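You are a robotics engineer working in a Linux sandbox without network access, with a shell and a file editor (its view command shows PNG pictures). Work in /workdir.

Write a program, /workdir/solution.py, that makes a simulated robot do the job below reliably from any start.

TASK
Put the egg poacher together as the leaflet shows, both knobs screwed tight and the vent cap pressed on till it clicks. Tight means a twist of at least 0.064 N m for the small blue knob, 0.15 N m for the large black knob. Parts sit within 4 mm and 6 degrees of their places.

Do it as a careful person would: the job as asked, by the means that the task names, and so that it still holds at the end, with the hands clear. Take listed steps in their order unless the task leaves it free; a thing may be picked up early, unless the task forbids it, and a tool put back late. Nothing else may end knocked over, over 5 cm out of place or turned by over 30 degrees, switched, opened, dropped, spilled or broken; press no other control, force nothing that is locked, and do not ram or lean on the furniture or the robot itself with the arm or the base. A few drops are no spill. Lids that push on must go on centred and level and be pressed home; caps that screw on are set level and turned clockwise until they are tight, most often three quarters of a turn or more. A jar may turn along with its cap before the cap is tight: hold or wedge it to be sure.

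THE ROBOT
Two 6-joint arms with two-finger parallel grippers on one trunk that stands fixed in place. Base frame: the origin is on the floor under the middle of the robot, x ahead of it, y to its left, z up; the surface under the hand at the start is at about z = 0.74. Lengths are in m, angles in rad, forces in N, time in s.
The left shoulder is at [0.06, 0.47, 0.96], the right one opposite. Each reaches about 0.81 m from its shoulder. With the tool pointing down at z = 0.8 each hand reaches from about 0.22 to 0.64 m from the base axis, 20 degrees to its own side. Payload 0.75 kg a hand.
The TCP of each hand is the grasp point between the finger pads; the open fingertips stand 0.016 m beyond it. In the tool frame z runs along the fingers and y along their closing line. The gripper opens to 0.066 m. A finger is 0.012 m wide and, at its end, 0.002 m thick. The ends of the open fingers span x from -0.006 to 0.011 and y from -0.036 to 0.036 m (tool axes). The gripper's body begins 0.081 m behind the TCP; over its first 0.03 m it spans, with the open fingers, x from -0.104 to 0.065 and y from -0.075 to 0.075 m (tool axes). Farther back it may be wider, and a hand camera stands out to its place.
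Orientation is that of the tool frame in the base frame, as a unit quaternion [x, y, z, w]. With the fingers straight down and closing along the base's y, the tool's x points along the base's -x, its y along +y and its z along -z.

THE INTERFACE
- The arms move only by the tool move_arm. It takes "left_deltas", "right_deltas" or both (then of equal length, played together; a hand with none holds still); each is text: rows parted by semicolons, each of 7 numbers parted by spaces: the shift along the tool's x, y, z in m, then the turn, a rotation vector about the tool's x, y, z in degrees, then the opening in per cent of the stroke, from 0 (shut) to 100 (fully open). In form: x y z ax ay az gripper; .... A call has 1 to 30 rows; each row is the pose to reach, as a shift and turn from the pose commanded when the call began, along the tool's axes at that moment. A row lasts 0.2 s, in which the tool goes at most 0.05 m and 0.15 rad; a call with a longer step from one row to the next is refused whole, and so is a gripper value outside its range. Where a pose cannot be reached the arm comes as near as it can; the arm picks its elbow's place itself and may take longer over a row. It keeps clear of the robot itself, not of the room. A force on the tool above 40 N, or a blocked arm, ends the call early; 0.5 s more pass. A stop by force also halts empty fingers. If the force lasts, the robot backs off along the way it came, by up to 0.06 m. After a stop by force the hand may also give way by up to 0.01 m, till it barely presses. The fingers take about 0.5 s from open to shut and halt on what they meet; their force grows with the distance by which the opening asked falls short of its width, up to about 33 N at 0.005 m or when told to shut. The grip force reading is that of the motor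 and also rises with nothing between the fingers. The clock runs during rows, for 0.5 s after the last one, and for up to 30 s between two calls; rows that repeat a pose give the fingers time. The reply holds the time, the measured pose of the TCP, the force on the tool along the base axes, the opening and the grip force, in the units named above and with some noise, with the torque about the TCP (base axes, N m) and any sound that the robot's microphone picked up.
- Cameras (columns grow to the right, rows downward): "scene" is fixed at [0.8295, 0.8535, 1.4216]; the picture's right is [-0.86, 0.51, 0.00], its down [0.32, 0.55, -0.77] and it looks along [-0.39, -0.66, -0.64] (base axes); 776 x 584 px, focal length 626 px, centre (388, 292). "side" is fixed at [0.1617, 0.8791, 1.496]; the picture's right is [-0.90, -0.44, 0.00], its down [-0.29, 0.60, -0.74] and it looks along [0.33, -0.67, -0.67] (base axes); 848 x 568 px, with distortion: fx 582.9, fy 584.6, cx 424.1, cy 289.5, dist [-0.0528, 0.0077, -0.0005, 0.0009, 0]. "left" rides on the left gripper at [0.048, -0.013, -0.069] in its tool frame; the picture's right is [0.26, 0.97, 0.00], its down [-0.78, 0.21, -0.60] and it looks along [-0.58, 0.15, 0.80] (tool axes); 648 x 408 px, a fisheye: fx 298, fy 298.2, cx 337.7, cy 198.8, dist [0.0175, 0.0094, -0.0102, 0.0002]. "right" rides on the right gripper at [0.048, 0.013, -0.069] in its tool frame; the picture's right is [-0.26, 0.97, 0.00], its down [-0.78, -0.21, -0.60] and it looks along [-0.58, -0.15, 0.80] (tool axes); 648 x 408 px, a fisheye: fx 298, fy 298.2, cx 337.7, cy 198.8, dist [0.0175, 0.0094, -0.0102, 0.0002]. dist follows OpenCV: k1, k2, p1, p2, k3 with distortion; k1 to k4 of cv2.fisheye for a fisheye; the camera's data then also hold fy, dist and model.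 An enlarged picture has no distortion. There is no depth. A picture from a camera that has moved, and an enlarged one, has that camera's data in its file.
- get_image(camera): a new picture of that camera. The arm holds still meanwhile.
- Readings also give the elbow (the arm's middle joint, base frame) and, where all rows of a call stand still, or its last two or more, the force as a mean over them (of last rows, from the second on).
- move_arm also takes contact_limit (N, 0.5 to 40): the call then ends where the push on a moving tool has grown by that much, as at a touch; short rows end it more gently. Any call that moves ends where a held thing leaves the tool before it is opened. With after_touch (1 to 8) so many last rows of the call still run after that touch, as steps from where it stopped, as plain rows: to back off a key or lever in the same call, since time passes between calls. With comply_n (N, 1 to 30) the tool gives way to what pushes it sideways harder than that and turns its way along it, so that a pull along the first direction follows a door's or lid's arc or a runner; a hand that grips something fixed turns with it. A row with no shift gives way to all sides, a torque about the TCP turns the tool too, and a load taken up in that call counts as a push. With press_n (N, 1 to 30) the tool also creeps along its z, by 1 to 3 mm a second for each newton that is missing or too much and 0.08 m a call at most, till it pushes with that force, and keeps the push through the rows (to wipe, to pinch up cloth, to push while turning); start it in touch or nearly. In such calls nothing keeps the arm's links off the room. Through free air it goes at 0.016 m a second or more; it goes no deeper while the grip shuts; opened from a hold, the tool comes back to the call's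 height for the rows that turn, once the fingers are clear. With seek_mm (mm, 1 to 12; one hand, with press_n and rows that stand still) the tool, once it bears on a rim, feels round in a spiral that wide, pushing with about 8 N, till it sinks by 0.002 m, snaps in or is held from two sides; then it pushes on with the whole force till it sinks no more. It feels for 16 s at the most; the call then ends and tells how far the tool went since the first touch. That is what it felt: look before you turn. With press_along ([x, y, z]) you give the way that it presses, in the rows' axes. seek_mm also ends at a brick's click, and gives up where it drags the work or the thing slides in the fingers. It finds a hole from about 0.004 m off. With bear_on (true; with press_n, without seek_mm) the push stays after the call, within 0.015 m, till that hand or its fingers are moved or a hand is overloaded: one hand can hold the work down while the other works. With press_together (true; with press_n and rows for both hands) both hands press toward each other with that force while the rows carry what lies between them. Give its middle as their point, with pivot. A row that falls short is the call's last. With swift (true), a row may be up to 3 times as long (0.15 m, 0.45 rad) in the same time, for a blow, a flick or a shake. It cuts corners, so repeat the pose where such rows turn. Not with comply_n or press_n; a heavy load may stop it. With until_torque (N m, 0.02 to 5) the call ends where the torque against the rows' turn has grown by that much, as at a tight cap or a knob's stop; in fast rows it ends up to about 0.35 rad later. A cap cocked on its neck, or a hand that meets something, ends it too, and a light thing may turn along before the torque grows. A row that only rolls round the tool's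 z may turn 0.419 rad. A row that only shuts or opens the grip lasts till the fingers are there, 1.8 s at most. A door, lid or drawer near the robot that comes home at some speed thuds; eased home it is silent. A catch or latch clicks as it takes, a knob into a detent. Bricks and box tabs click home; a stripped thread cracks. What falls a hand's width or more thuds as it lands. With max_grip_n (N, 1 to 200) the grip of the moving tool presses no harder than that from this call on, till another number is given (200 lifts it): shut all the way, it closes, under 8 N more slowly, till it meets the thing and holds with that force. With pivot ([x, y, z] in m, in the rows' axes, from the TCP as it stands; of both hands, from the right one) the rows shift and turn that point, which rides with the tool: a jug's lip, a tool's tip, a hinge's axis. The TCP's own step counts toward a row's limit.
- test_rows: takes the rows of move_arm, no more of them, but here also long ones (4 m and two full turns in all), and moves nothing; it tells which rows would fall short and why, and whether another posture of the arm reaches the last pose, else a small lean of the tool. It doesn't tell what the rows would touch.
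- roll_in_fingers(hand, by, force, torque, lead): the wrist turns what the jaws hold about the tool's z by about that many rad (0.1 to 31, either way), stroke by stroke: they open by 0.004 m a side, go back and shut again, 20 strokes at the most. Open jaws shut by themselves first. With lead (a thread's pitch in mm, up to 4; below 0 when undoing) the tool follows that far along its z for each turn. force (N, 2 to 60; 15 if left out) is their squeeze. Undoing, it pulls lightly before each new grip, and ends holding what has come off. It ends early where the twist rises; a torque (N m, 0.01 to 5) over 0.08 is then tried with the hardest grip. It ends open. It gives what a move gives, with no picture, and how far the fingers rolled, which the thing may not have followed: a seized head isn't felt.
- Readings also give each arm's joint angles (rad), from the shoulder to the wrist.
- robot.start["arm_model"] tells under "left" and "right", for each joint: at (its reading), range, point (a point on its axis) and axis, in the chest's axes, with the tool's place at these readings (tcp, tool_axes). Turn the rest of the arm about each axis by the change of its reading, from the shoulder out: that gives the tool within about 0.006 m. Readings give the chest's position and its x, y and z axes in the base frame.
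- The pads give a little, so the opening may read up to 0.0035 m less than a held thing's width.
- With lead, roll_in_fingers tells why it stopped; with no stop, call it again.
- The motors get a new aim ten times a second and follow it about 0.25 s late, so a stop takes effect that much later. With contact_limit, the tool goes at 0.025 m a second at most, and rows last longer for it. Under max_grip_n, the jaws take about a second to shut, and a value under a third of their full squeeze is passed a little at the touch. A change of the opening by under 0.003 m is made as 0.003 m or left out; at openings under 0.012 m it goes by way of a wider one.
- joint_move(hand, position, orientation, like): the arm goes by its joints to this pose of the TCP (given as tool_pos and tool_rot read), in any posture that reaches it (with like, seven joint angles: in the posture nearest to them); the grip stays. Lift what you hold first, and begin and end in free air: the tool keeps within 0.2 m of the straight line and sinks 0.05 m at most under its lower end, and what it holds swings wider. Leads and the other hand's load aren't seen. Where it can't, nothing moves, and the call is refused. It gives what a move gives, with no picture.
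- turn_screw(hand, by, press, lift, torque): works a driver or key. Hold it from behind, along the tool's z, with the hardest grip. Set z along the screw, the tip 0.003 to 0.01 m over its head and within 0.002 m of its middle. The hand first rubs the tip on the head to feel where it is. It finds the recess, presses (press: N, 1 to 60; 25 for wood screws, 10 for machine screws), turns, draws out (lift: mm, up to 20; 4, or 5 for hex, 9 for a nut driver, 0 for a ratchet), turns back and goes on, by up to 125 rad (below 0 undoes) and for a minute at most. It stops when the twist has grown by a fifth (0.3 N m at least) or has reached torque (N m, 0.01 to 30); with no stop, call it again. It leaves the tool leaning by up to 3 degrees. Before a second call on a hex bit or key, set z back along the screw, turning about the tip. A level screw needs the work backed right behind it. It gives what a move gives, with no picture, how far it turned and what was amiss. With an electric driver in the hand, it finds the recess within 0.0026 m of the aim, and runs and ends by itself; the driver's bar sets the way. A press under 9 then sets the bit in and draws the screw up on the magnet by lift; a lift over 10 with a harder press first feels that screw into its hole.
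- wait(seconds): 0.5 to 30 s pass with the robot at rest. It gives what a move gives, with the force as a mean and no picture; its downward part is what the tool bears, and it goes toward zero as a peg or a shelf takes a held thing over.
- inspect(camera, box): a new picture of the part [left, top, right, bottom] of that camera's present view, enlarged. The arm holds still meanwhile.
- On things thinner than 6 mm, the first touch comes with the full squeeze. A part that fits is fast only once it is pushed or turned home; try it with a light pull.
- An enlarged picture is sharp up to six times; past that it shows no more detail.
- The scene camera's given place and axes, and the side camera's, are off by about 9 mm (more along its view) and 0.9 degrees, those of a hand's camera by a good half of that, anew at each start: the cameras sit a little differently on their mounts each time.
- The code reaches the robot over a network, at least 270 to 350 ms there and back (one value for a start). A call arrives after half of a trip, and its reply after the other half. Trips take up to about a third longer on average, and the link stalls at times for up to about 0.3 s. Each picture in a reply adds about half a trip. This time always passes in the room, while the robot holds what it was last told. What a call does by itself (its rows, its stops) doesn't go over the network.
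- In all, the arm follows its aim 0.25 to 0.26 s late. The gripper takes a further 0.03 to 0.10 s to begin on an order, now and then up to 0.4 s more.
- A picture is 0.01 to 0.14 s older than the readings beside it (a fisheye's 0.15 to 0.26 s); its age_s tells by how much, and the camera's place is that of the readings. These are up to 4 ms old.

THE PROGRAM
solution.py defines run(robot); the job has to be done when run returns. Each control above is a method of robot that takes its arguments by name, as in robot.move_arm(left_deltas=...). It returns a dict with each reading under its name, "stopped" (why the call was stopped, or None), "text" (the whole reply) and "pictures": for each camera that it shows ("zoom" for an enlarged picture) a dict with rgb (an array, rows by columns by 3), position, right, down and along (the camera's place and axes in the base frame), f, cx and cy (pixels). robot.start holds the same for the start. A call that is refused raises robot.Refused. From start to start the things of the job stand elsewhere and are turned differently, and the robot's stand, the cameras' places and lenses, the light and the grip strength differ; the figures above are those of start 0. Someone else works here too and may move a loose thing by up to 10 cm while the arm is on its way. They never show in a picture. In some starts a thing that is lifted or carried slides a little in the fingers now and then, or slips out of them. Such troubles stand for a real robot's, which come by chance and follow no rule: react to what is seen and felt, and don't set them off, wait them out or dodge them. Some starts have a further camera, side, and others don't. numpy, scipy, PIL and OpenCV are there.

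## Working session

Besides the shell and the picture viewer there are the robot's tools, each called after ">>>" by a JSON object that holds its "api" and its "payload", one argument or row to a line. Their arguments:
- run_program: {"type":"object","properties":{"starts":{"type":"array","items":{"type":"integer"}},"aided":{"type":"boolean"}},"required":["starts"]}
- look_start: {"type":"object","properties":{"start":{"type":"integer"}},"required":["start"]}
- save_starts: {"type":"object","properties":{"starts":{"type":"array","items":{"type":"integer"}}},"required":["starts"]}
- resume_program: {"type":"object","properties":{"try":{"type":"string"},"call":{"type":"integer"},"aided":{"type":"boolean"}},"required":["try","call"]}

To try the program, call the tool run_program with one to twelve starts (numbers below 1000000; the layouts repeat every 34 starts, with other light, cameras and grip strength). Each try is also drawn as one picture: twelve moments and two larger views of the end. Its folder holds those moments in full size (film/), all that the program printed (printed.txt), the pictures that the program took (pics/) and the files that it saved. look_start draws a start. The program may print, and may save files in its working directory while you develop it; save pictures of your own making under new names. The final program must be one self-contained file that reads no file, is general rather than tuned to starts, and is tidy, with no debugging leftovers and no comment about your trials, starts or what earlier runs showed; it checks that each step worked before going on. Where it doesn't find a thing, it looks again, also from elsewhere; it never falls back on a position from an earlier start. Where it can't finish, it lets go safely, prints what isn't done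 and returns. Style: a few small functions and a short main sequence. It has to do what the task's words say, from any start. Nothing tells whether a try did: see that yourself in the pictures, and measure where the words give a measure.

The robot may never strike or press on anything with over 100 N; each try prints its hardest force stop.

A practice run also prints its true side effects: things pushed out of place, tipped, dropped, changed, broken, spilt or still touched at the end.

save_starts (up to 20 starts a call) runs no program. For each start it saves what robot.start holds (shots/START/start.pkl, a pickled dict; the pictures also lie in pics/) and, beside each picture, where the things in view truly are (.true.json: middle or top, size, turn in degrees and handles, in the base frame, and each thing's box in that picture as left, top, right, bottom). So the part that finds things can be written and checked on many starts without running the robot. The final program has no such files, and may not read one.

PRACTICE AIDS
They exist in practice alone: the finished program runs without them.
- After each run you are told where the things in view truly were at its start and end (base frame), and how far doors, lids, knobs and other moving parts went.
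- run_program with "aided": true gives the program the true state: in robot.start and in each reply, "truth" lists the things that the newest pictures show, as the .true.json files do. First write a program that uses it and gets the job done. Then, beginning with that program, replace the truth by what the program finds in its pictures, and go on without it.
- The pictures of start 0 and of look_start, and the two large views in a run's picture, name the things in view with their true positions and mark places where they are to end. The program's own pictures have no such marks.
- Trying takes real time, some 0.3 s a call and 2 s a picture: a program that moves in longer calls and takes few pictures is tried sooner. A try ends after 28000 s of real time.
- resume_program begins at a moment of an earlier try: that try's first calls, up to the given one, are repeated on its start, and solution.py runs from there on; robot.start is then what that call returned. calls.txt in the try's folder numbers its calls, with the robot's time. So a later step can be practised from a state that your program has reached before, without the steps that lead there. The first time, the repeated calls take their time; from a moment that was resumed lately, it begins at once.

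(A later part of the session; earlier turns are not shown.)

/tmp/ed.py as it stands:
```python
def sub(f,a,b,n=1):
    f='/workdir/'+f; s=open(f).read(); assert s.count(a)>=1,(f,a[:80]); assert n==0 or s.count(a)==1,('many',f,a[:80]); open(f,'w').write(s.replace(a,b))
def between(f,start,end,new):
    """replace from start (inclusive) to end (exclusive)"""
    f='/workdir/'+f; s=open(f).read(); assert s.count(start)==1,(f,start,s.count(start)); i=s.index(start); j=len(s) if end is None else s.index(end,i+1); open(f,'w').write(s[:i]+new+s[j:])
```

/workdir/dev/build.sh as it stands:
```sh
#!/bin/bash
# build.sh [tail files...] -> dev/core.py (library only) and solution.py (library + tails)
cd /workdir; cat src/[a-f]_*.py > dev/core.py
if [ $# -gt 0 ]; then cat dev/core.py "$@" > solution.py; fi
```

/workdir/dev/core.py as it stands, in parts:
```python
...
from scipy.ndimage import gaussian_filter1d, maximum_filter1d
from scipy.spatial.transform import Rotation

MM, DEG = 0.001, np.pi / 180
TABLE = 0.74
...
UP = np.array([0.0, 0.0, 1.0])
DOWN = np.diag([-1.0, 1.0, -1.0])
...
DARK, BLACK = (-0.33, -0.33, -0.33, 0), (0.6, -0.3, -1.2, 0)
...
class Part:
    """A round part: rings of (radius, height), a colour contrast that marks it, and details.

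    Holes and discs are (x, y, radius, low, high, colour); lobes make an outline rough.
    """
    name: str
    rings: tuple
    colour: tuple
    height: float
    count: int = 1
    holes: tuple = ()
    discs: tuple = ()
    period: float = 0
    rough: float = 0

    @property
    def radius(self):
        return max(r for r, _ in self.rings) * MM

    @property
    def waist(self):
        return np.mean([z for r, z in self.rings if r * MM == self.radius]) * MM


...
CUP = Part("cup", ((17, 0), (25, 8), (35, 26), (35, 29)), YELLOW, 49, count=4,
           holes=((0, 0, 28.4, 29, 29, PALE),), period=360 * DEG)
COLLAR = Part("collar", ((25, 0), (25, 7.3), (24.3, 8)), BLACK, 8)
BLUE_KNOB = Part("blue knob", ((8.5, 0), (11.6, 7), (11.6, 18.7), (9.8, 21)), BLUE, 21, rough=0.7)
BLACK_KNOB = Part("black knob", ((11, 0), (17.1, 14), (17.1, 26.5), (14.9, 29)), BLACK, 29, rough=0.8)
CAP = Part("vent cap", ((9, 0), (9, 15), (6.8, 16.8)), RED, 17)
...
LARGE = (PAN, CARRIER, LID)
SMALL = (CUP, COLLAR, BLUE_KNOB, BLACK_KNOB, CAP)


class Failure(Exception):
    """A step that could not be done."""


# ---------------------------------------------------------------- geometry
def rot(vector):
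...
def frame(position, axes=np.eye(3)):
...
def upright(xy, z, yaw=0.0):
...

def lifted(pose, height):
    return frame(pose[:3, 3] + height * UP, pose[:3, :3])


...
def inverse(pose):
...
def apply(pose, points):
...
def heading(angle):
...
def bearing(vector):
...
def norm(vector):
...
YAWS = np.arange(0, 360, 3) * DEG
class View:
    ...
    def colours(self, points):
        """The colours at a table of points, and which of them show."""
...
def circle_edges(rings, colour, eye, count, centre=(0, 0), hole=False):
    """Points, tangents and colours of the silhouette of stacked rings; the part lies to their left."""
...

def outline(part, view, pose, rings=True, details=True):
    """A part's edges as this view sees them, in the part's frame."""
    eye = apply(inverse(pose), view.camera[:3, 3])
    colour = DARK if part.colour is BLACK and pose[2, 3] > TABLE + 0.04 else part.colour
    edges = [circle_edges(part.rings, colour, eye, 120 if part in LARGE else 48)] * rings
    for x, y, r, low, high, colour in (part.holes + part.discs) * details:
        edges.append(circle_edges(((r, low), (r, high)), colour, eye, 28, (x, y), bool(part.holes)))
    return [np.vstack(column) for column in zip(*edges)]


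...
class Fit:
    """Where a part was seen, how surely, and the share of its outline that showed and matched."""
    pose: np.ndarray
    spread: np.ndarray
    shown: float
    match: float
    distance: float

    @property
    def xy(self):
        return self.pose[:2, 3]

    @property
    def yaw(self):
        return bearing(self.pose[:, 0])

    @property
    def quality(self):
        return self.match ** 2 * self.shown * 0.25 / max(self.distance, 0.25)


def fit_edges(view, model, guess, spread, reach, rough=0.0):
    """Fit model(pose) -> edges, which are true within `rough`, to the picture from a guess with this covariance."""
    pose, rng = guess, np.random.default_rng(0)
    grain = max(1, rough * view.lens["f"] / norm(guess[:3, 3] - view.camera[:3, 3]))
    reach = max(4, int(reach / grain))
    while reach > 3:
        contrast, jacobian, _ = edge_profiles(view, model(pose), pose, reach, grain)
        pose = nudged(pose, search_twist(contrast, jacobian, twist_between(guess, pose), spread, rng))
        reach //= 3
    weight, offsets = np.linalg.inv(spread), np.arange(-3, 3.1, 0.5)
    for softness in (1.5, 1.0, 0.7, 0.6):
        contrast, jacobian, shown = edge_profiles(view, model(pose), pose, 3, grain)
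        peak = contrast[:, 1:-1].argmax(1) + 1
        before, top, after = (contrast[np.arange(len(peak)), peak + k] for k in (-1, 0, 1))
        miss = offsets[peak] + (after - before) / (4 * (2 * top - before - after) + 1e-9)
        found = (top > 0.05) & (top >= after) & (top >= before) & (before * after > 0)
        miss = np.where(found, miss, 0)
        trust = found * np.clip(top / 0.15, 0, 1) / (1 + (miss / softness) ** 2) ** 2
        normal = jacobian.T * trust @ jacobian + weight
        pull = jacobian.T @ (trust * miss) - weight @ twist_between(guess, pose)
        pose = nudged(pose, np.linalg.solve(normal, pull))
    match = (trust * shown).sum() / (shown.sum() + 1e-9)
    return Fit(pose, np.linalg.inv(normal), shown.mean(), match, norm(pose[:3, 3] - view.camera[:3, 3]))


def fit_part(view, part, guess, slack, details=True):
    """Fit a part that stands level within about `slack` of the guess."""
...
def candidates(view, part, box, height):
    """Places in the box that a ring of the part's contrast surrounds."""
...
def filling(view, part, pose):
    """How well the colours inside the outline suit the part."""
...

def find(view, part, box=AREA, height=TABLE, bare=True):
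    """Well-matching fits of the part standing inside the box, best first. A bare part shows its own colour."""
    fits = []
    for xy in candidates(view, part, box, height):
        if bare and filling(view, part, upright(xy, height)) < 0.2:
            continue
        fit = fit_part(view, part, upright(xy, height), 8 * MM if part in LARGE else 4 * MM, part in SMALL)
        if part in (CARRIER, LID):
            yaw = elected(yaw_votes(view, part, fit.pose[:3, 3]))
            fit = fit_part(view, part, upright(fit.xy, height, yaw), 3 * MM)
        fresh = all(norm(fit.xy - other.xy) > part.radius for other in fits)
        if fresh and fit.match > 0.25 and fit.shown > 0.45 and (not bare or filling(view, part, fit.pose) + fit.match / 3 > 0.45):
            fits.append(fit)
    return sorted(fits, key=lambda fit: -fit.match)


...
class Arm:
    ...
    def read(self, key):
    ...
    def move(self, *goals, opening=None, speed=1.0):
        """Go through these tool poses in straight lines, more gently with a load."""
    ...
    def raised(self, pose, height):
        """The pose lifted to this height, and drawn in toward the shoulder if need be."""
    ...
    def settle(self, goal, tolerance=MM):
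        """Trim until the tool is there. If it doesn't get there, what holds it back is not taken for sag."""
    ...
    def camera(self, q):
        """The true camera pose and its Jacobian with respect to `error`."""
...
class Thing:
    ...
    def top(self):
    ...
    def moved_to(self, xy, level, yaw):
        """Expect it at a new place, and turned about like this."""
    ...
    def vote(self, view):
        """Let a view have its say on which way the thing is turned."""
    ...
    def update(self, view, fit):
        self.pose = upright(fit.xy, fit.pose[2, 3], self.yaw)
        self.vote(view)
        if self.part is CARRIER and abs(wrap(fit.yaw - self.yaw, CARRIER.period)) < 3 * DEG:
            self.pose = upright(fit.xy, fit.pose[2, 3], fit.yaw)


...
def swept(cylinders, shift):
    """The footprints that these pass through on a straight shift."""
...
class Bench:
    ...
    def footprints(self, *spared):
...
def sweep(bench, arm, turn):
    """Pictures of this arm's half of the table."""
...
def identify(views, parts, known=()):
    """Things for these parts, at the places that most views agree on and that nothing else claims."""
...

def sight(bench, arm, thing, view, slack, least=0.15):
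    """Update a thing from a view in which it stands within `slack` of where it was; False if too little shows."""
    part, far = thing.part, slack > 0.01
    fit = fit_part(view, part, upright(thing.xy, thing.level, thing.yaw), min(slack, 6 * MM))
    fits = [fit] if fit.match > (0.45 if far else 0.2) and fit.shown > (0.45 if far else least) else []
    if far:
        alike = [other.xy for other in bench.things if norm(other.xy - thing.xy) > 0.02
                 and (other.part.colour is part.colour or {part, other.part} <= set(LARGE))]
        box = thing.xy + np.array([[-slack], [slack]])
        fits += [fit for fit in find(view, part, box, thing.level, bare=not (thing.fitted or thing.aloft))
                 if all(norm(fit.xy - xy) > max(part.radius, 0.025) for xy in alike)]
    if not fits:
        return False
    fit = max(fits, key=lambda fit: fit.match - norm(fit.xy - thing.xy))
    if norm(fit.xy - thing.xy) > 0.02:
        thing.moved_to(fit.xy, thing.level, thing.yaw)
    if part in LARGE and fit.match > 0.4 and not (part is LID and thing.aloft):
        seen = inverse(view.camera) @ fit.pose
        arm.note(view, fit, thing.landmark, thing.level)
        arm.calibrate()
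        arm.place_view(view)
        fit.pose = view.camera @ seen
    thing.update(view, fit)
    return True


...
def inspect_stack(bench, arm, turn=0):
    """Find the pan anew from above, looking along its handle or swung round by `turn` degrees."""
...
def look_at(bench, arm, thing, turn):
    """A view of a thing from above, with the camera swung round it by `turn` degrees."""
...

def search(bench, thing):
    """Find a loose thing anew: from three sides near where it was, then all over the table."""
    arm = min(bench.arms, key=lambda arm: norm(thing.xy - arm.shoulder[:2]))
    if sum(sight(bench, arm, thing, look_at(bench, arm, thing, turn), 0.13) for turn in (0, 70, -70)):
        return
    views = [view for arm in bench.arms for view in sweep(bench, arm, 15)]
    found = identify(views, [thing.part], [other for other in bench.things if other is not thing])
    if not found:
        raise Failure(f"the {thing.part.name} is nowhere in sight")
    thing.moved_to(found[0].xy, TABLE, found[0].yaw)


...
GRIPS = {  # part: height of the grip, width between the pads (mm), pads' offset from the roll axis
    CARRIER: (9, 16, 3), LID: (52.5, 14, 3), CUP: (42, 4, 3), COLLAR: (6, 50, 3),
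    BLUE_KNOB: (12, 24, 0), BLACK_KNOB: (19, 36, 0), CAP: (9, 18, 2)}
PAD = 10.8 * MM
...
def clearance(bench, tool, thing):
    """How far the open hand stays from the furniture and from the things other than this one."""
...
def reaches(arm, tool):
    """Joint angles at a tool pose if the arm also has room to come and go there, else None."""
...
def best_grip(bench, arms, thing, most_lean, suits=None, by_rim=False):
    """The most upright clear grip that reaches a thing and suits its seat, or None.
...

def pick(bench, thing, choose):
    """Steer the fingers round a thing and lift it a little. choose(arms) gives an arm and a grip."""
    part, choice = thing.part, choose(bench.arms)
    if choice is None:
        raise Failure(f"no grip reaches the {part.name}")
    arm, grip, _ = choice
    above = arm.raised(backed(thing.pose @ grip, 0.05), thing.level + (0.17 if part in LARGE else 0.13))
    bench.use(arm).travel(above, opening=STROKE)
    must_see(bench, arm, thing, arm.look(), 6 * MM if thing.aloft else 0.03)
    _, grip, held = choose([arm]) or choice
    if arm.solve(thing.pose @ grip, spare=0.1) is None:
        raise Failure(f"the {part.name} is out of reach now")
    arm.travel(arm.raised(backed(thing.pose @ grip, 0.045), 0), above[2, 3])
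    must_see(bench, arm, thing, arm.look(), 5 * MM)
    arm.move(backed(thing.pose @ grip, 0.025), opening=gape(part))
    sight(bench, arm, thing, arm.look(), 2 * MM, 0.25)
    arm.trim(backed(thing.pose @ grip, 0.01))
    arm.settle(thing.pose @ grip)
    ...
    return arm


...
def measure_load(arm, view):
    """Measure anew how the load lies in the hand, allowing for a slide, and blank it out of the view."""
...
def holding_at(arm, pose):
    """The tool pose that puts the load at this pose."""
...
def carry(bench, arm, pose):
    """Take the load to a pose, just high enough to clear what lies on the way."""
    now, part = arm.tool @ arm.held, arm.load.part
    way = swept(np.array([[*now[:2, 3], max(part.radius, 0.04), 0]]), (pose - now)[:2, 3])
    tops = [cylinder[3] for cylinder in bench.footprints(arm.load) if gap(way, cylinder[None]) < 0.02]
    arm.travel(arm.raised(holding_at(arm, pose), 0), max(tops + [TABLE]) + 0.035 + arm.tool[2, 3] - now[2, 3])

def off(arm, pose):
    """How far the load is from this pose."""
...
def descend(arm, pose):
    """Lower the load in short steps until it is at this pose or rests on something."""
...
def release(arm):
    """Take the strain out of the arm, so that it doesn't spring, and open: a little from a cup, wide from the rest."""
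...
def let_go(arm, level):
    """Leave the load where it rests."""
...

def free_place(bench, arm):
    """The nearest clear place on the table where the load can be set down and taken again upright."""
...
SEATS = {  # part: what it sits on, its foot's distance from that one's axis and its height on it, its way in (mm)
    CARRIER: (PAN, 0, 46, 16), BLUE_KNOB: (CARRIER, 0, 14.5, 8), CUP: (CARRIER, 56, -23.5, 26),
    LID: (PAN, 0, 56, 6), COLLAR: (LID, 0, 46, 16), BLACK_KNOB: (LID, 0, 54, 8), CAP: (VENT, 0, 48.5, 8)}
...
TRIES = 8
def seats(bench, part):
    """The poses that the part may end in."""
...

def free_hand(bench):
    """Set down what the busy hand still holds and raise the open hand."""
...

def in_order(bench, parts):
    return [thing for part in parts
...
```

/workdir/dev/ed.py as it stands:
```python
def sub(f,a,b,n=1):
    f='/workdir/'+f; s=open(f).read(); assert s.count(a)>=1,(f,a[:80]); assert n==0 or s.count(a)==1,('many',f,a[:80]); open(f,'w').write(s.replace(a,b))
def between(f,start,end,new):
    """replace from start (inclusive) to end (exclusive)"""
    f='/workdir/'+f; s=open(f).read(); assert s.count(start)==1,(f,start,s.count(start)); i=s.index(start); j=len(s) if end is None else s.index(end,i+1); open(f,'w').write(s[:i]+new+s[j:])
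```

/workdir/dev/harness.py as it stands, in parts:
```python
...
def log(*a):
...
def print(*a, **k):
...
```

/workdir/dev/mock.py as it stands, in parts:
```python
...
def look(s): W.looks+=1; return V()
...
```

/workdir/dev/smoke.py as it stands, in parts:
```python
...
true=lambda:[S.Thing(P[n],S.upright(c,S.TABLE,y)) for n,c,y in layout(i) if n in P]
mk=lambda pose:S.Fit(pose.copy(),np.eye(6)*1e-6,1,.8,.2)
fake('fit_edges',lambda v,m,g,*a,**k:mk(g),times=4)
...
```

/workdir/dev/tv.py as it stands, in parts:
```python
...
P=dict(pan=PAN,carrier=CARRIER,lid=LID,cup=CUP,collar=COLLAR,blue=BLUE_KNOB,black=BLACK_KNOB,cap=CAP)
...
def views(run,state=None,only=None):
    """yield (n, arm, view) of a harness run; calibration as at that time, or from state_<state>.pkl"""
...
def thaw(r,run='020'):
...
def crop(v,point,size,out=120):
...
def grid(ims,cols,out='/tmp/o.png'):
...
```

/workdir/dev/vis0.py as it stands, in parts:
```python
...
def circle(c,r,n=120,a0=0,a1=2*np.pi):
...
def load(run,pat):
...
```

```bash
cd /workdir; export OMP_NUM_THREADS=1; cat > /tmp/t3.py <<'EOF'
import sys,pickle,glob; sys.path.insert(0,'/workdir/dev')
import numpy as np
np.set_printoptions(precision=0,suppress=True)
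for f in sorted(glob.glob('/workdir/runs/0[12]*/log.pkl')):
    L=pickle.load(open(f,'rb')); hist=[]; grips=0
    for name,k,rep in L:
        if name!='move_arm' or 'time_s' not in rep: continue
        h='left' if 'left_deltas' in k else 'right'; op=float(k[h+'_deltas'].split()[-1])
        if op>0: hist=[]; continue
        if not hist: grips+=1
        hist.append((rep['time_s'],np.array(rep[h+'_tool_pos'])*1000-[0,0,740],rep[h+'_opening']*1000))
        if rep['stopped'] and 'left the tool' in str(rep['stopped']):
            print(f.split('/')[-2],rep.get('n'),'grip no',grips,'width %.0f'%hist[0][2],' '.join('%.1f:%s'%(t-hist[0][0],p) for t,p,o in hist[:14]))
EOF
python3 /tmp/t3.py
```

```text
017_start10 57 grip no 1 width 14 0.0:[ 658. -254.   62.] 1.3:[ 652. -256.   63.] 4.0:[ 654. -253.  173.]
017_start5 42 grip no 1 width 15 0.0:[484. 102.  20.] 1.3:[482. 105.  30.] 4.5:[508. 148.  49.]
020_start105 416 grip no 20 width 13 0.0:[ 524. -270.   62.] 1.4:[ 523. -270.   78.] 4.6:[ 523. -268.  185.]
020_start111 471 grip no 18 width 34 0.0:[ 616. -451.   27.] 1.8:[ 619. -451.   50.] 9.4:[ 473. -213.  180.] 14.9:[311.  44. 177.] 18.1:[310.  42. 147.] 19.8:[310.  40. 147.] 21.5:[310.  40. 147.] 23.2:[311.  40. 147.] 25.8:[311.  40. 147.] 27.6:[312.  41. 147.] 29.4:[312.  41. 147.] 31.1:[312.  42. 146.] 32.8:[313.  42. 147.] 34.6:[313.  42. 146.]
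020_start114 57 grip no 1 width 15 0.0:[518. 227.  20.] 1.4:[516. 228.  37.] 4.4:[513. 227. 120.]
020_start122 75 grip no 1 width 15 0.0:[483. 317.  22.] 1.4:[483. 318.  40.] 6.0:[321.  37. 110.] 8.2:[319.  32.  99.] 9.8:[320.  32. 102.] 11.4:[319.  33. 102.] 13.0:[320.  34. 101.] 15.2:[319.  34.  95.] 16.8:[320.  33.  93.] 18.8:[319.  35.  87.]
020_start124 343 grip no 16 width 3 0.0:[748. 534.  48.] 1.4:[746. 534.  69.] 5.1:[608. 513.  64.]
```

```bash
cd /workdir; export OMP_NUM_THREADS=1; cat > /tmp/t4.py <<'EOF'
import sys,pickle,glob; sys.path.insert(0,'/workdir/dev')
import numpy as np
np.set_printoptions(precision=0,suppress=True)
for s in (111,119,124,129,133):
    L=pickle.load(open(f'/workdir/runs/020_start{s}/log.pkl','rb')); last={}
    for name,k,rep in L:
        for t in rep.get('truth') or []:
            if t['tilt']>25 or t['name'] in last:
                key=(round(t['tilt']/10),tuple(np.round(np.array(t['centre'])*100)))
                if last.get(t['name'])!=key and (t['tilt']>25 or 'cup' not in t['name']) : print(s,rep.get('n'),t['name'],np.array(t['centre'])*1000-[0,0,740],'tilt',t['tilt'],'yaw',t['yaw'])
                last[t['name']]=key
print(t)
EOF
python3 /tmp/t4.py | awk '{c[$1]++; if (c[$1]<14) print}'
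```

```text
111 277 yellow poaching cup [709. 131.  38.] tilt 26 yaw 178.0
111 278 yellow poaching cup [711. 130.  63.] tilt 26 yaw 178.0
111 279 yellow poaching cup [711. 130.  64.] tilt 26 yaw 178.0
111 436 large black knob [303.  37. 128.] tilt 43 yaw 174.0
111 437 large black knob [307.  26. 138.] tilt 43 yaw 179.0
111 439 large black knob [308.  28. 128.] tilt 43 yaw 180.0
111 444 large black knob [310.  38. 130.] tilt 42 yaw 151.0
111 445 large black knob [313.  45. 142.] tilt 40 yaw 152.0
111 448 large black knob [311.  41. 134.] tilt 41 yaw 152.0
111 450 large black knob [313.  45. 137.] tilt 41 yaw 152.0
111 451 large black knob [311.  41. 129.] tilt 42 yaw 152.0
111 456 large black knob [304.  51. 128.] tilt 28 yaw 4.0
111 459 large black knob [308.  45. 130.] tilt 41 yaw 158.0
119 420 yellow poaching cup [727. 182.  39.] tilt 29 yaw -172.0
119 421 yellow poaching cup [727. 180.  65.] tilt 29 yaw -172.0
119 422 yellow poaching cup [728. 180.  65.] tilt 29 yaw -172.0
124 341 yellow poaching cup [775. 526.  36.] tilt 45 yaw -119.0
124 342 yellow poaching cup [774. 526.  36.] tilt 45 yaw -119.0
129 712 red vent cap [366.   7. 107.] tilt 83 yaw -119.0
129 713 red vent cap [615.  87.   9.] tilt 90 yaw -133.0
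129 762 red vent cap [612.  88.  10.] tilt 88 yaw -124.0
129 763 red vent cap [613.  87.  35.] tilt 88 yaw -124.0
129 765 red vent cap [516. 169.  36.] tilt 86 yaw -122.0
129 767 red vent cap [515. 167.  13.] tilt 85 yaw -122.0
129 768 red vent cap [516. 165.  19.] tilt 84 yaw -122.0
129 769 red vent cap [515. 165.  11.] tilt 86 yaw -122.0
129 788 red vent cap [517. 164.  28.] tilt 90 yaw -122.0
129 790 red vent cap [394.  73. 181.] tilt 91 yaw 126.0
129 791 red vent cap [326.  21. 145.] tilt 91 yaw 66.0
129 793 red vent cap [325.  21. 143.] tilt 89 yaw 66.0
129 796 red vent cap [327.  19. 143.] tilt 90 yaw 66.0
133 604 red vent cap [366.  -8. 111.] tilt 98 yaw -24.0
133 605 red vent cap [ 479. -123.    8.] tilt 0 yaw 139.0
133 656 red vent cap [ 479. -124.   27.] tilt 0 yaw 139.0
133 658 red vent cap [371.   3. 149.] tilt 1 yaw -129.0
133 660 red vent cap [372.   5. 132.] tilt 1 yaw -120.0
133 663 red vent cap [368.   6. 125.] tilt 1 yaw -120.0
133 664 red vent cap [366.   7. 126.] tilt 1 yaw -119.0
133 666 red vent cap [367.   8. 120.] tilt 1 yaw -120.0
133 673 red vent cap [368.   7. 152.] tilt 4 yaw -121.0
133 675 red vent cap [365.   9. 127.] tilt 1 yaw -131.0
133 676 red vent cap [365.   5. 129.] tilt 1 yaw -131.0
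133 677 red vent cap [367.   9. 131.] tilt 1 yaw -131.0
133 680 red vent cap [366.   9. 124.] tilt 1 yaw -131.0
{'name': 'red vent cap', 'centre': [0.453, -0.19, 0.748], 'size': [0.018, 0.018, 0.017], 'yaw': 135.0, 'tilt': 0, 'foot_top_z': [0.74, 0.757]}
```

```bash
cd /workdir; export OMP_NUM_THREADS=1; cat > /tmp/t5.py <<'EOF'
import sys; sys.path.insert(0,'/workdir/dev')
from tv import *
ims=[]
for n,a,v in views('/workdir/runs/020_start129',only=range(713,800)):
    t=[x for x in (v.truth or []) if 'cap' in x['name']]
    if not t: continue
    c=np.array(t[0]['centre']); d=norm(c-v.camera[:3,3])
    if d<.3:
        im,to=crop(v,c,.025,200); cv2.putText(im,'%d %.2f'%(n,d),(0,12),0,.45,(0,0,255)); ims.append(im)
grid(ims[:24],6)
EOF
python3 /tmp/t5.py; python3 -c "
import json;t=json.load(open('/workdir/shots/0/pics/000_scene.true.json')) if 0 else None
"; ls shots/0/pics | head
```

```text
000_left.json
000_left.png
000_left.true.json
000_right.json
000_right.png
000_right.true.json
000_scene.json
000_scene.png
000_scene.true.json
000_side.json
```

View /tmp/o.png

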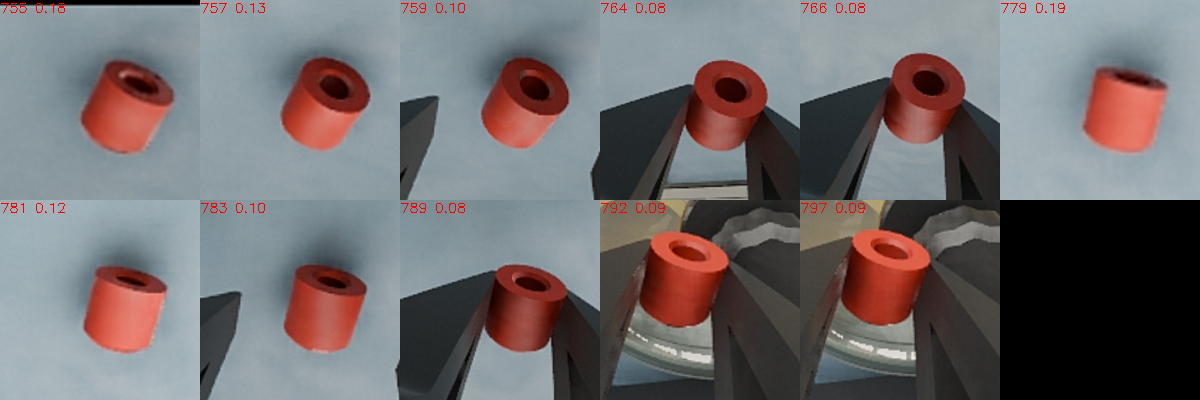

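```bash
cd /workdir; export OMP_NUM_THREADS=1; cp -r src /tmp/src_pre_tumble; cat > /tmp/e5.py <<'EOF'
import sys; sys.path.insert(0,'/workdir/dev')
from ed import *
A,B,C,D,E,F=['src/%s.py'%n for n in ('a_head','b_vision','c_arm','d_bench','e_handling','f_task')]
sub(A,'from scipy.spatial.transform','from scipy.spatial import ConvexHull\nfrom scipy.spatial.transform')
sub(A,'''SMALL = (CUP, COLLAR, BLUE_KNOB, BLACK_KNOB, CAP)
''','''SMALL = (CUP, COLLAR, BLUE_KNOB, BLACK_KNOB, CAP)
BORES = {BLUE_KNOB: (3.5, DARK), BLACK_KNOB: (3.5, DARK), CAP: (4.2, DARK)}  # the parts that can tumble
''')
sub(A,'''def lifted(''','''def resting(part, xy, yaw, tilt):
    """The pose of a part on the table with its waist over `xy` and its axis tilted toward `yaw`."""
    lowest = min(z * np.cos(tilt) - r * np.sin(tilt) for r, z in part.rings) * MM
    return frame(np.r_[xy, TABLE - lowest] - heading(yaw) * np.sin(tilt) * part.waist, rot(yaw * UP) @ rot([0, tilt, 0]))


def lifted(''')
sub(B,'''def outline(part''','''def hull_edges(rings, colour, eye, count):
    """The same for stacked rings that are seen from the side or from below."""
    points = np.vstack([r * heading(YAWS[::2]) + z * UP for r, z in rings]) * MM
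    back, across = eye / norm(eye), np.linalg.svd(eye[None])[2][1]
    flat = (points - eye) @ np.c_[across, np.cross(back, across)] / ((eye - points) @ back)[:, None]
    corners = ConvexHull(flat).vertices
    corners = np.r_[corners, corners[0]]
    length = np.r_[0, np.cumsum(norm(np.diff(flat[corners], axis=0)))]
    border = np.transpose([np.interp(np.linspace(0, length[-1], 2 * count + 1), length, axis) for axis in points[corners].T])
    tangents = np.diff(border[::2], axis=0)
    return border[1::2], tangents / norm(tangents)[:, None], np.tile(colour, (count, 1))


def outline(part''')
sub(B,'''    edges = [circle_edges(part.rings, colour, eye, 120 if part in LARGE else 48)] * rings
''','''    aside = part in BORES and eye[2] < 0.5 * norm(eye)
    edges = [(hull_edges if aside else circle_edges)(part.rings, colour, eye, 120 if part in LARGE else 48)] * rings
    if aside and eye[2] < -0.2 * norm(eye):
        edges.append(hull_edges(((BORES[part][0], 0),), BORES[part][1], eye, 16))
''')
sub(D,'''    @property
    def landmark(self):''','''    @property
    def tumbled(self):
        return self.pose[2, 2] < 0.7

    @property
    def landmark(self):''')
sub(D,'''        self.pose = upright(fit.xy, fit.pose[2, 3], self.yaw)
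        self.vote(view)''','''        self.pose = fit.pose if self.tumbled else upright(fit.xy, fit.pose[2, 3], self.yaw)
        self.vote(view)''')
between(D,'def sight(bench','    if not fits:','''def vicinity(thing, slack):
    return thing.xy + np.array([[-slack], [slack]])


def unclaimed(bench, thing, xy):
    """Whether no other thing that looks like this one is known to stand here."""
    part = thing.part
    return all(norm(xy - other.xy) > max(part.radius, 0.025) for other in bench.things if norm(other.xy - thing.xy) > 0.02
               and (other.part.colour is part.colour or {part, other.part} <= set(LARGE)))


def sight(bench, arm, thing, view, slack, least=0.15):
    """Update a thing from a view in which it stands within `slack` of where it was; False if too little shows."""
    part, far = thing.part, slack > 0.01
    guess = thing.pose if thing.tumbled else upright(thing.xy, thing.level, thing.yaw)
    fit = fit_part(view, part, guess, min(slack, 6 * MM))
    fits = [fit] if fit.match > (0.45 if far else 0.2) and fit.shown > (0.45 if far else least) else []
    if far:
        found = find(view, part, vicinity(thing, slack), thing.level, bare=not (thing.fitted or thing.aloft))
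        fits += [fit for fit in found if unclaimed(bench, thing, fit.xy)]
''')
between(D,'def search(',None,'''def see_posture(bench, thing, views):
    """See whether a small thing stands, lies or is upside down; False if it isn't near where it was."""
    part, rounds = thing.part, []
    attitudes = [(0, 0), (0, np.pi)] + [(yaw, np.pi / 2) for yaw in YAWS[::8]]
    for view in views:
        for xy in candidates(view, part, vicinity(thing, 0.13), TABLE):
            if filling(view, part, upright(xy, TABLE)) > 0.2 and unclaimed(bench, thing, xy):
                fits = [fit_part(view, part, resting(part, xy, *attitude), 4 * MM) for attitude in attitudes]
                if max(fit.match * fit.shown for fit in fits) > 0.35:
                    thing.moved_to(xy, TABLE, 0)
                    rounds.append(fits)
                    break
    if rounds:
        thing.pose = max(zip(*rounds), key=lambda fits: sum(fit.support for fit in fits))[-1].pose
    return bool(rounds)


def examine(bench, thing):
    """Look for a loose thing from three sides near where it was; False if it isn't there."""
    arm = min(bench.arms, key=lambda arm: norm(thing.xy - arm.shoulder[:2]))
    views = (look_at(bench, arm, thing, turn) for turn in (0, 70, -70))
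    if thing.part in BORES and not thing.aloft:
        return see_posture(bench, thing, views)
    return sum(sight(bench, arm, thing, view, 0.13) for view in views) > 0


def search(bench, thing):
    """Find a loose thing anew: near where it was, else all over the table."""
    if examine(bench, thing):
        return
    views = [view for arm in bench.arms for view in sweep(bench, arm, 15)]
    found = identify(views, [thing.part], [other for other in bench.things if other is not thing])
    if found:
        thing.moved_to(found[0].xy, TABLE, found[0].yaw)
    if not (found and examine(bench, thing)):
        raise Failure(f"the {thing.part.name} is nowhere in sight")


''')
sub(B,'''    match: float
    distance: float
''','''    match: float
    distance: float
    points: int
''')
sub(B,'''    @property
    def quality(self):''','''    @property
    def support(self):
        return (self.match - 0.4) * self.shown * self.points

    @property
    def quality(self):''')
sub(B,'match, norm(pose[:3, 3] - view.camera[:3, 3]))','match, norm(pose[:3, 3] - view.camera[:3, 3]), len(shown))')

sub(E,'''def pick(bench''','''def workable(bench, arm, tool, thing):
    return clearance(bench, tool, thing) > 0.011 and reaches(arm, tool) is not None


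def slanted(part, pose, lean=38 * DEG, roll=0.0):
    """The tool pose across a tumbled part, with the hand leaning toward the part's top."""
    axes = rot(pose[:3, 1] * lean) @ rot((bearing(pose[:, 1]) - np.pi / 2 + roll) * UP) @ DOWN
    point = apply(pose, GRIPS[part][0] * MM * UP) + 4 * MM * np.sin(lean) * UP
    return frame(point, axes) @ frame([-3.5 * MM, 0, -PAD])


def righting_grip(bench, arms, thing):
    """A leaning grip that can give a tumbled thing a quarter turn, else an upright one to move it; or None."""
    for attitude in ((), (0, 0), (0, np.pi)):
        for arm in arms:
            for spin in YAWS[::10] if thing.pose[2, 2] < -0.7 else [0]:
                pose = thing.pose @ upright((0, 0), 0, spin)
                tool = slanted(thing.part, pose, *attitude)
                if workable(bench, arm, tool, thing):
                    return arm, inverse(thing.pose) @ tool, inverse(tool) @ pose
    return None


def pick(bench''')
sub(E,'6 * MM if thing.aloft else 0.03)','6 * MM if thing.aloft or thing.tumbled else 0.03)')
sub(E,'''    way = swept(np.array([[*now[:2, 3], max(part.radius, 0.04), 0]]), (pose - now)[:2, 3])
''','''    width = max(part.radius, 0.04 + 0.16 * norm(arm.tool[:2, 2]))
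    way = swept(np.array([[*now[:2, 3], width, 0]]), (pose - now)[:2, 3])
''')
between(E,'def free_place(',None,'''def free_places(bench, arm, least_reach):
    """Clear places on the table for the load: near ones first, and those where it can be taken again upright."""
    thing, places = arm.load, bench.places
    others = np.vstack([bench.footprints(thing), bench.reserved])
    free = np.minimum(bench.room, (norm(places[:, None] - others[:, :2]) - others[:, 2]).min(1)) - thing.part.radius
    reach = norm(places - arm.shoulder[:2]) + 0.03 * (thing.part is CUP)
    cost = norm(places - thing.xy) + 4 * np.maximum(0, 0.04 - free) + 6 * np.maximum(0, reach - 0.55)
    usable = (free > 0.012) & (reach > least_reach) & (reach < 0.74)
    return places[usable][np.argsort(cost[usable])]


def standing_poses(bench, arm):
    """Poses on the table for a load that stood upright."""
    thing, fingers = arm.load, holding_at(arm, upright((0, 0), 0))[:3, 2]
    for xy in free_places(bench, arm, max(0.3, 0.17 + 0.62 * np.arccos(min(1, -fingers[2]))))[:300]:
        for outward in (bearing(thing.xy - arm.shoulder[:2]) - thing.yaw, bearing(fingers)):
            yield upright(xy, TABLE, bearing(xy - arm.shoulder[:2]) - outward)


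def righted_poses(bench, arm):
    """Poses on the table for a tumbled load: upright or nearly so, else such that the next grip can turn it."""
    thing, places = arm.load, free_places(bench, arm, 0.33)[:900:15]
    for tilt in np.array([6, 12, 90, 96, 102, 180]) * DEG:
        for xy in places:
            for pose in (resting(thing.part, xy, yaw, tilt) for yaw in YAWS[::8]):
                if tilt < 1 or workable(bench, arm, slanted(thing.part, pose), thing):
                    yield pose


def put_down(bench, arm):
    """Set the load down at the best free place, or else where it came from."""
    thing = arm.load
    poses = (righted_poses if thing.tumbled else standing_poses)(bench, arm)
    pose = next((pose for pose in poses if workable(bench, arm, holding_at(arm, pose), thing)), None)
    pose, level = (thing.pose, thing.level) if pose is None else (pose, TABLE)
    carry(bench, arm, lifted(pose, 0.025))
    measure_load(arm, arm.look())
    arm.settle(arm.raised(holding_at(arm, lifted(pose, 0.008)), 0), 3 * MM)
    descend(arm, frame(pose[:3, 3] + off(arm, pose) * [1, 1, 0], pose[:3, :3]))
    let_go(arm, level)


def set_aside(bench, thing):
    """Move a thing to a free place within upright reach, with a leaning hand if it lies far off or has tumbled."""
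    def choose(arms):
        if thing.tumbled:
            return righting_grip(bench, arms, thing)
        return (best_grip(bench, arms, thing, 32)
                or best_grip(bench, arms, thing, 56, by_rim=thing.part is CUP))

    put_down(bench, pick(bench, thing, choose))


''')
between(F,'def free_hand(','def in_order(','''def note_fall(bench, arm):
    """Expect a load that has left the hand right below it: in its seat if it was over that, else on the table."""
    thing, pose = arm.load, arm.tool @ arm.held
    base, _, height, _ = SEATS[thing.part]
    ready = any(other.part is base for other in bench.stack)
    over = ready and any(norm(seat[:2, 3] - pose[:2, 3]) < 0.02 for seat in seats(bench, thing.part))
    thing.moved_to(pose[:2, 3], bench[base].level + height * MM if over else TABLE, bearing(pose[:, 0]))


def free_hand(bench):
    """Set down what the busy hand still holds and raise the open hand."""
    arm = bench.busy
    if arm.load and arm.read("opening") > 1.5 * MM:
        put_down(bench, arm)
    elif arm.load:
        note_fall(bench, arm)
    elif arm.asked == 0:
        release(arm)
    arm.load = None
    arm.move(arm.raised(arm.tool, TABLE + 0.2))


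def recover(bench, thing):
    """Free the hand, find a thing anew and stand it up if it has tumbled."""
    free_hand(bench)
    bench.witness = None
    if thing.fitted:
        inspect_stack(bench, bench.busy)
        return
    for _ in range(5):
        search(bench, thing)
        if not thing.tumbled:
            return
        set_aside(bench, thing)
    raise Failure(f"the {thing.part.name} doesn't stand up")


def persist(bench, thing, step):
    """Try a step on a thing several times, recovering after each failure."""
    for attempt in range(TRIES):
        try:
            if attempt:
                recover(bench, thing)
            return step(bench, thing)
        except Failure as trouble:
            print(f"Trying again, as {trouble}.")
    raise Failure(f"the {thing.part.name} could not be handled")


''')
EOF
python3 /tmp/e5.py; bash dev/build.sh; sed -i 's/S.Fit(pose.copy(),np.eye(6)\*1e-6,1,.8,.2)/S.Fit(pose.copy(),np.eye(6)*1e-6,1,.8,.2,48)/' dev/smoke.py; grep -n "Fit(" dev/mock.py; cat > /tmp/t6.py <<'EOF'
import sys; sys.path.insert(0,'/workdir/dev')
from tv import *
ims=[]
attitudes = [(0, 0), (0, np.pi)] + [(yaw, np.pi / 2) for yaw in YAWS[::8]]
for s,rng in ((129,range(713,784)),(133,range(606,656)),(109,range(560,600))):
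  for n,a,v in views(f'/workdir/runs/020_start{s}',only=rng):
    t=[x for x in (v.truth or []) if 'cap' in x['name']]
    if not t: continue
    c=np.array(t[0]['centre']); d=norm(c-v.camera[:3,3])
    if d<.33 and c[2]<.752 and d>.09:
        C=candidates(v,CAP,c[:2]+np.array([[-.13],[.13]]),TABLE)
        if not len(C): print(n,'none'); continue
        t0=time.time(); fits=[fit_part(v,CAP,resting(CAP,C[0],*at),4*MM) for at in attitudes]
        sc=np.array([f.support for f in fits]); k=sc.argmax(); f=fits[k]
        print(s,n,'d %.2f'%d,'tilt',t[0]['tilt'],'best',k,'head %.0f'%np.degrees(bearing(f.pose[:,2])),'m %.2f'%f.match,sc.round().astype(int),'%.1f s'%(time.time()-t0))
        im,to=crop(v,apply(f.pose,.008*UP),.02,200); cv2.putText(im,'%d %.2f'%(n,d),(0,12),0,.45,(0,0,255))
        for x in to(apply(f.pose,outline(CAP,v,f.pose)[0])).round().astype(int): cv2.circle(im,tuple(map(int,x)),1,(0,255,0),1)
        ims.append(im)
grid(ims[:24],6)
EOF
python3 /tmp/t6.py
```

```text
129 755 d 0.18 tilt 90 best 15 head -45 m 0.56 [ -2 -10 -16 -14  -5 -14 -14   0   2  -6 -10 -12 -10 -13 -12  10  -9] 0.2 s
129 757 d 0.13 tilt 90 best 8 head 138 m 0.82 [  0 -13 -17 -21 -12 -15  -8  16  20  -7 -13 -14 -12 -19   3  15  12] 0.2 s
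129 759 d 0.10 tilt 90 best 8 head 138 m 0.87 [ -3 -16 -19 -22 -14 -16  -9  21  22  -7 -14 -11 -13 -20 -16  15  13] 0.3 s
129 779 d 0.19 tilt 90 best 8 head 147 m 0.60 [  0  -8 -11 -12   1 -10 -12 -10  10  -3 -14 -10   2 -13 -11   1   5] 0.2 s
129 781 d 0.12 tilt 90 best 16 head -31 m 0.58 [ -7 -14 -12 -14  -2  -9 -14 -13   6  -4 -16  -9  -3 -13 -17   1  12] 0.2 s
129 783 d 0.10 tilt 90 best 16 head -31 m 0.60 [ -6 -14 -18 -19  -7  -8 -15 -10   8   0 -16 -12  -9 -15 -17  10  13] 0.2 s
607 none
133 648 d 0.20 tilt 0 best 0 head 161 m 0.57 [  8   2 -10  -9 -10  -8  -5  -5  -4  -9  -8  -7  -9  -6  -6  -6  -5] 0.2 s
133 650 d 0.14 tilt 0 best 0 head -99 m 0.91 [ 24  13 -12  -9  -9 -10  -8  -9  -8  -8  -6  -8  -7 -11  -6  -9  -9] 0.2 s
133 652 d 0.12 tilt 0 best 0 head 123 m 0.91 [ 24  14 -16 -11 -10 -15 -12  -9  -8 -10  -9  -9  -8 -11 -10 -10 -12] 0.2 s
109 581 d 0.20 tilt 0 best 0 head 140 m 0.58 [  8   2 -10  -5  -6  -6  -7  -8  -8  -8  -8  -5  -6  -5  -9  -8 -11] 0.2 s
109 583 d 0.14 tilt 0 best 0 head 147 m 0.94 [ 26  16 -12  -8  -9  -8 -11  -7  -8  -6 -11  -9 -10 -10 -12  -9  -9] 0.2 s
109 585 d 0.11 tilt 0 best 0 head 128 m 0.92 [ 25  15 -16 -13 -12  -9 -12  -8  -8  -6 -11 -10 -14 -13 -17 -10 -11] 0.2 s
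```

View /tmp/o.png

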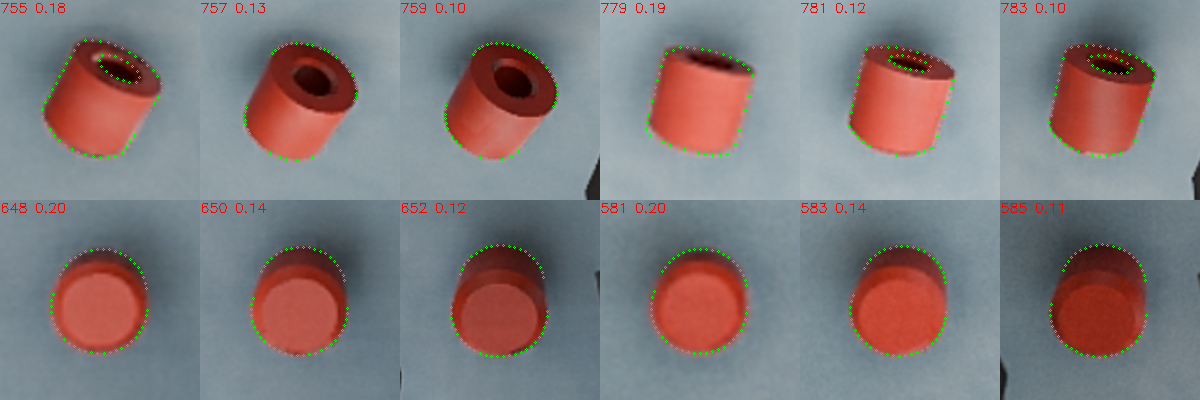

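```bash
cd /workdir; export OMP_NUM_THREADS=1; cat > /tmp/e6.py <<'EOF'
import sys; sys.path.insert(0,'/workdir/dev')
from ed import *
A,B,C,D,E,F=['src/%s.py'%n for n in ('a_head','b_vision','c_arm','d_bench','e_handling','f_task')]
between(A,'BORES = ','\n\n\nclass Failure','TIPPY = (BLUE_KNOB, BLACK_KNOB, CAP)')
sub(B,'''    aside = part in BORES and eye[2] < 0.5 * norm(eye)
    edges = [(hull_edges if aside else circle_edges)(part.rings, colour, eye, 120 if part in LARGE else 48)] * rings
    if aside and eye[2] < -0.2 * norm(eye):
        edges.append(hull_edges(((BORES[part][0], 0),), BORES[part][1], eye, 16))
''','''    silhouette = hull_edges if part in TIPPY and eye[2] < 0.5 * norm(eye) else circle_edges
    edges = [silhouette(part.rings, colour, eye, 120 if part in LARGE else 48)] * rings
''')
sub(B,'''    points: int
''','')
sub(B,'''    @property
    def support(self):
        return (self.match - 0.4) * self.shown * self.points

''','')
sub(B,', len(shown))',')')
sub(B,'''def find(view''','''def end_vote(view, part, pose):
    """How well the end that faces the camera suits the pose (-1 to 1): the foot has a bore, the top has none."""
    eye = apply(inverse(pose), view.camera[:3, 3])
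    points = np.multiply.outer((1.5, 6.3), heading(YAWS[::10])) + UP * (part.height if eye[2] > 0 else 0)
    inner, outer = view.colours(apply(pose, points * MM))[0].mean((1, 2)) + 0.02
    return np.clip(abs(np.log(outer / inner)) / 0.15 - 1, -1, 1) * np.clip(-3 * eye[2] / norm(eye), -1, 1)


def find(view''')
between(D,'def see_posture(','def examine(','''def see_posture(bench, thing, views):
    """See whether a small thing stands, lies or is upside down; False if it isn't near where it was."""
    part, poses, votes = thing.part, [], 0
    attitudes = [(0, 0), (0, np.pi)] + [(yaw, np.pi / 2) for yaw in YAWS[::5]]
    for view in views:
        for xy in candidates(view, part, vicinity(thing, 0.13), TABLE):
            fits = [fit_part(view, part, resting(part, xy, *attitude), 4 * MM) for attitude in attitudes]
            clear = max(fit.match * fit.shown for fit in fits) > 0.35 and filling(view, part, upright(xy, TABLE)) > 0.2
            if clear and unclaimed(bench, thing, xy):
                thing.moved_to(xy, TABLE, 0)
                poses = [fit.pose for fit in fits]
                votes += np.array([fit.match * (1 + 0.4 * end_vote(view, part, fit.pose)) for fit in fits])
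                break
    if poses:
        thing.pose = poses[np.argmax(votes)]
    return bool(poses)


''')
sub(D,'in BORES','in TIPPY')
EOF
python3 /tmp/e6.py; bash dev/build.sh; sed -i 's/S.Fit(pose.copy(),np.eye(6)\*1e-6,1,.8,.2,48)/S.Fit(pose.copy(),np.eye(6)*1e-6,1,.8,.2)/' dev/smoke.py; sed -i 's/YAWS\[::8\]/YAWS[::5]/; s/sc=np.array(\[f.support for f in fits\])/sc=100*np.array([f.match*(1+.4*end_vote(v,CAP,f.pose)) for f in fits])/' /tmp/t6.py; python3 /tmp/t6.py
```

```text
129 755 d 0.18 tilt 90 best 23 head -44 m 0.71 [40 30 16 19 16 26 17 15 14 12 24 50 55 31 21 28 18 23 22 12 11 30 77 99 86 29] 0.3 s
129 757 d 0.13 tilt 90 best 23 head -43 m 0.83 [ 50  27  17  11   9  11  11  14  10  21  71  78  72  31  16  11  11  22  19   9  16  26 107 116 111  43] 0.3 s
129 759 d 0.10 tilt 90 best 23 head -43 m 0.86 [ 45  19  14   8   9  12  12  12  10  16  60  63  62  29  16   5  11  18  13   8  18  22 116 120 118  42] 0.3 s
129 779 d 0.19 tilt 90 best 24 head -30 m 0.63 [50 27 13 11 16 25 45 15 14 12 13 32 40 29 12 14 18 26 49 22 12 10 23 58 79 50] 0.3 s
129 781 d 0.12 tilt 90 best 24 head -32 m 0.72 [31 19  7  5 15 22 36 23 13 13  8 27 32 21 13 10 14 25 38 34 10  7 23 94 96 86] 0.3 s
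129 783 d 0.10 tilt 90 best 24 head -31 m 0.67 [30 22 12  7 13 28 26 21 10  8 11 67 72 54  9 10 18 24 25 12 11  5 36 91 94 90] 0.3 s
607 none
133 648 d 0.20 tilt 0 best 0 head 161 m 0.57 [77 40 17 14 17 22 17 22 29 29 30 32 33 22 19 20 19 18 18 25 35 33 31 29 29 24] 0.3 s
133 650 d 0.14 tilt 0 best 0 head -99 m 0.91 [125  58  23  32  25  26  27  22  19  25  21  24  23  14  14  21  18  19  20  28  24  32  22  22  28  22] 0.3 s
133 652 d 0.12 tilt 0 best 0 head 123 m 0.91 [125  60  22  28  23  28  27  20  18  16  22  15  24  12  13  15  15  15  14  22  25  17  14  18  15  18] 0.3 s
109 581 d 0.20 tilt 0 best 0 head 140 m 0.58 [77 40 15 25 29 26 31 30 32 23 22 19 16 17 21 24 32 31 29 27 28 24 19 17 16 20] 0.3 s
109 583 d 0.14 tilt 0 best 0 head 147 m 0.94 [130  57  22  20  26  22  18  28  22  31  21  18  15  18  16  15  18  21  19  22  19  19  25  30  26  30] 0.3 s
109 585 d 0.11 tilt 0 best 0 head 128 m 0.92 [128  54  17  15  10  18  16  23  16  27  18  17  14  18  14   9  16  18  11  20  12  15  18  33  21  24] 0.3 s
```

```bash
cd /workdir; export OMP_NUM_THREADS=1; cat > /tmp/t7.py <<'EOF'
import sys; sys.path.insert(0,'/workdir/dev')
from tv import *
ims=[]
attitudes = [(0, 0), (0, np.pi)] + [(yaw, np.pi / 2) for yaw in YAWS[::5]]
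R=pickle.load(open('/tmp/views_020.pkl','rb')); name=sys.argv[1]; part=P[name]; seen={}
for r in R:
    t=r['things'].get(name)
    if not t or r['load'] or abs(t[0][2,3]-TABLE)>.002: continue
    d=norm(t[0][:3,3]-r['camera'][:3,3])
    if not .17<d<.24 or seen.get(r['s'],0)>1: continue
    v=thaw(r); C=candidates(v,part,t[0][:2,3]+np.array([[-.03],[.03]]),TABLE)
    if not len(C): continue
    fits=[fit_part(v,part,resting(part,C[0],*at),4*MM) for at in attitudes]
    if fits[0].shown<.8: continue
    seen[r['s']]=seen.get(r['s'],0)+1
    sc=100*np.array([f.match*(1+.4*end_vote(v,part,f.pose)) for f in fits]); k=sc.argmax(); f=fits[k]
    print(r['s'],r['n'],'d %.2f'%d,'best',k,'up %.0f inv %.0f lying %.0f'%(sc[0],sc[1],sc[2:].max()),'end %.2f'%end_vote(v,part,fits[0].pose),'fill %.2f'%filling(v,part,upright(C[0],TABLE)))
    im,to=crop(v,apply(f.pose,.012*UP),.028,150); cv2.putText(im,'%d %d'%(r['s'],r['n']),(0,12),0,.45,(0,0,255)); ims.append(im)
grid(ims[:16],8,f'/tmp/o_{name}.png')
EOF
python3 /tmp/t7.py blue > /tmp/b.txt & python3 /tmp/t7.py black; wait; cat /tmp/b.txt; python3 -c "
import cv2,numpy as np; cv2.imwrite('/tmp/o.png',np.vstack([cv2.imread('/tmp/o_blue.png'),cv2.imread('/tmp/o_black.png')]))"
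```

```text
105 501 d 0.21 best 0 up 80 inv 12 lying 26 end 0.99 fill 0.98
109 463 d 0.21 best 0 up 67 inv 18 lying 30 end 0.95 fill 0.98
111 380 d 0.22 best 0 up 84 inv 11 lying 35 end 0.99 fill 0.98
111 402 d 0.22 best 0 up 79 inv 10 lying 29 end 0.99 fill 0.98
114 446 d 0.23 best 0 up 83 inv 22 lying 38 end 0.99 fill 0.98
114 479 d 0.22 best 0 up 72 inv 15 lying 28 end 0.99 fill 0.98
119 517 d 0.20 best 0 up 96 inv 20 lying 55 end 0.99 fill 0.83
119 537 d 0.21 best 0 up 78 inv 10 lying 27 end 0.98 fill 0.98
128 597 d 0.19 best 0 up 71 inv 15 lying 29 end 0.94 fill 0.98
129 516 d 0.19 best 0 up 79 inv 12 lying 66 end 0.94 fill 0.98
129 535 d 0.19 best 0 up 75 inv 12 lying 26 end 0.98 fill 0.98
132 477 d 0.19 best 0 up 78 inv 13 lying 31 end 0.99 fill 0.98
132 502 d 0.19 best 0 up 74 inv 12 lying 27 end 0.93 fill 0.98
133 429 d 0.21 best 0 up 68 inv 15 lying 29 end 0.96 fill 0.98
133 448 d 0.21 best 0 up 76 inv 13 lying 28 end 1.00 fill 0.98
105 32 d 0.21 best 0 up 82 inv 40 lying 47 end 0.97 fill 0.98
105 104 d 0.21 best 0 up 76 inv 35 lying 46 end 0.97 fill 0.81
109 68 d 0.19 best 0 up 104 inv 26 lying 65 end 0.95 fill 0.95
109 100 d 0.20 best 0 up 93 inv 37 lying 49 end 0.98 fill 0.78
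111 74 d 0.21 best 0 up 80 inv 38 lying 47 end 0.96 fill 0.64
114 109 d 0.22 best 0 up 103 inv 36 lying 41 end 0.99 fill 0.57
117 114 d 0.19 best 0 up 84 inv 29 lying 53 end 1.00 fill 0.50
117 117 d 0.22 best 0 up 72 inv 15 lying 50 end 0.95 fill 0.57
119 32 d 0.21 best 0 up 68 inv 28 lying 50 end 0.98 fill 0.93
119 37 d 0.24 best 0 up 81 inv 22 lying 49 end 0.97 fill 0.64
124 117 d 0.20 best 0 up 79 inv 30 lying 40 end 1.00 fill 0.64
128 31 d 0.20 best 0 up 104 inv 32 lying 41 end 0.99 fill 0.86
128 147 d 0.20 best 0 up 100 inv 32 lying 44 end 0.96 fill 0.81
129 124 d 0.20 best 0 up 83 inv 33 lying 43 end 0.92 fill 0.55
132 31 d 0.19 best 0 up 90 inv 38 lying 53 end 0.98 fill 0.81
132 36 d 0.22 best 0 up 76 inv 28 lying 44 end 0.97 fill 0.62
133 32 d 0.21 best 0 up 82 inv 43 lying 51 end 0.96 fill 0.98
133 97 d 0.21 best 0 up 79 inv 36 lying 51 end 0.99 fill 0.96
```

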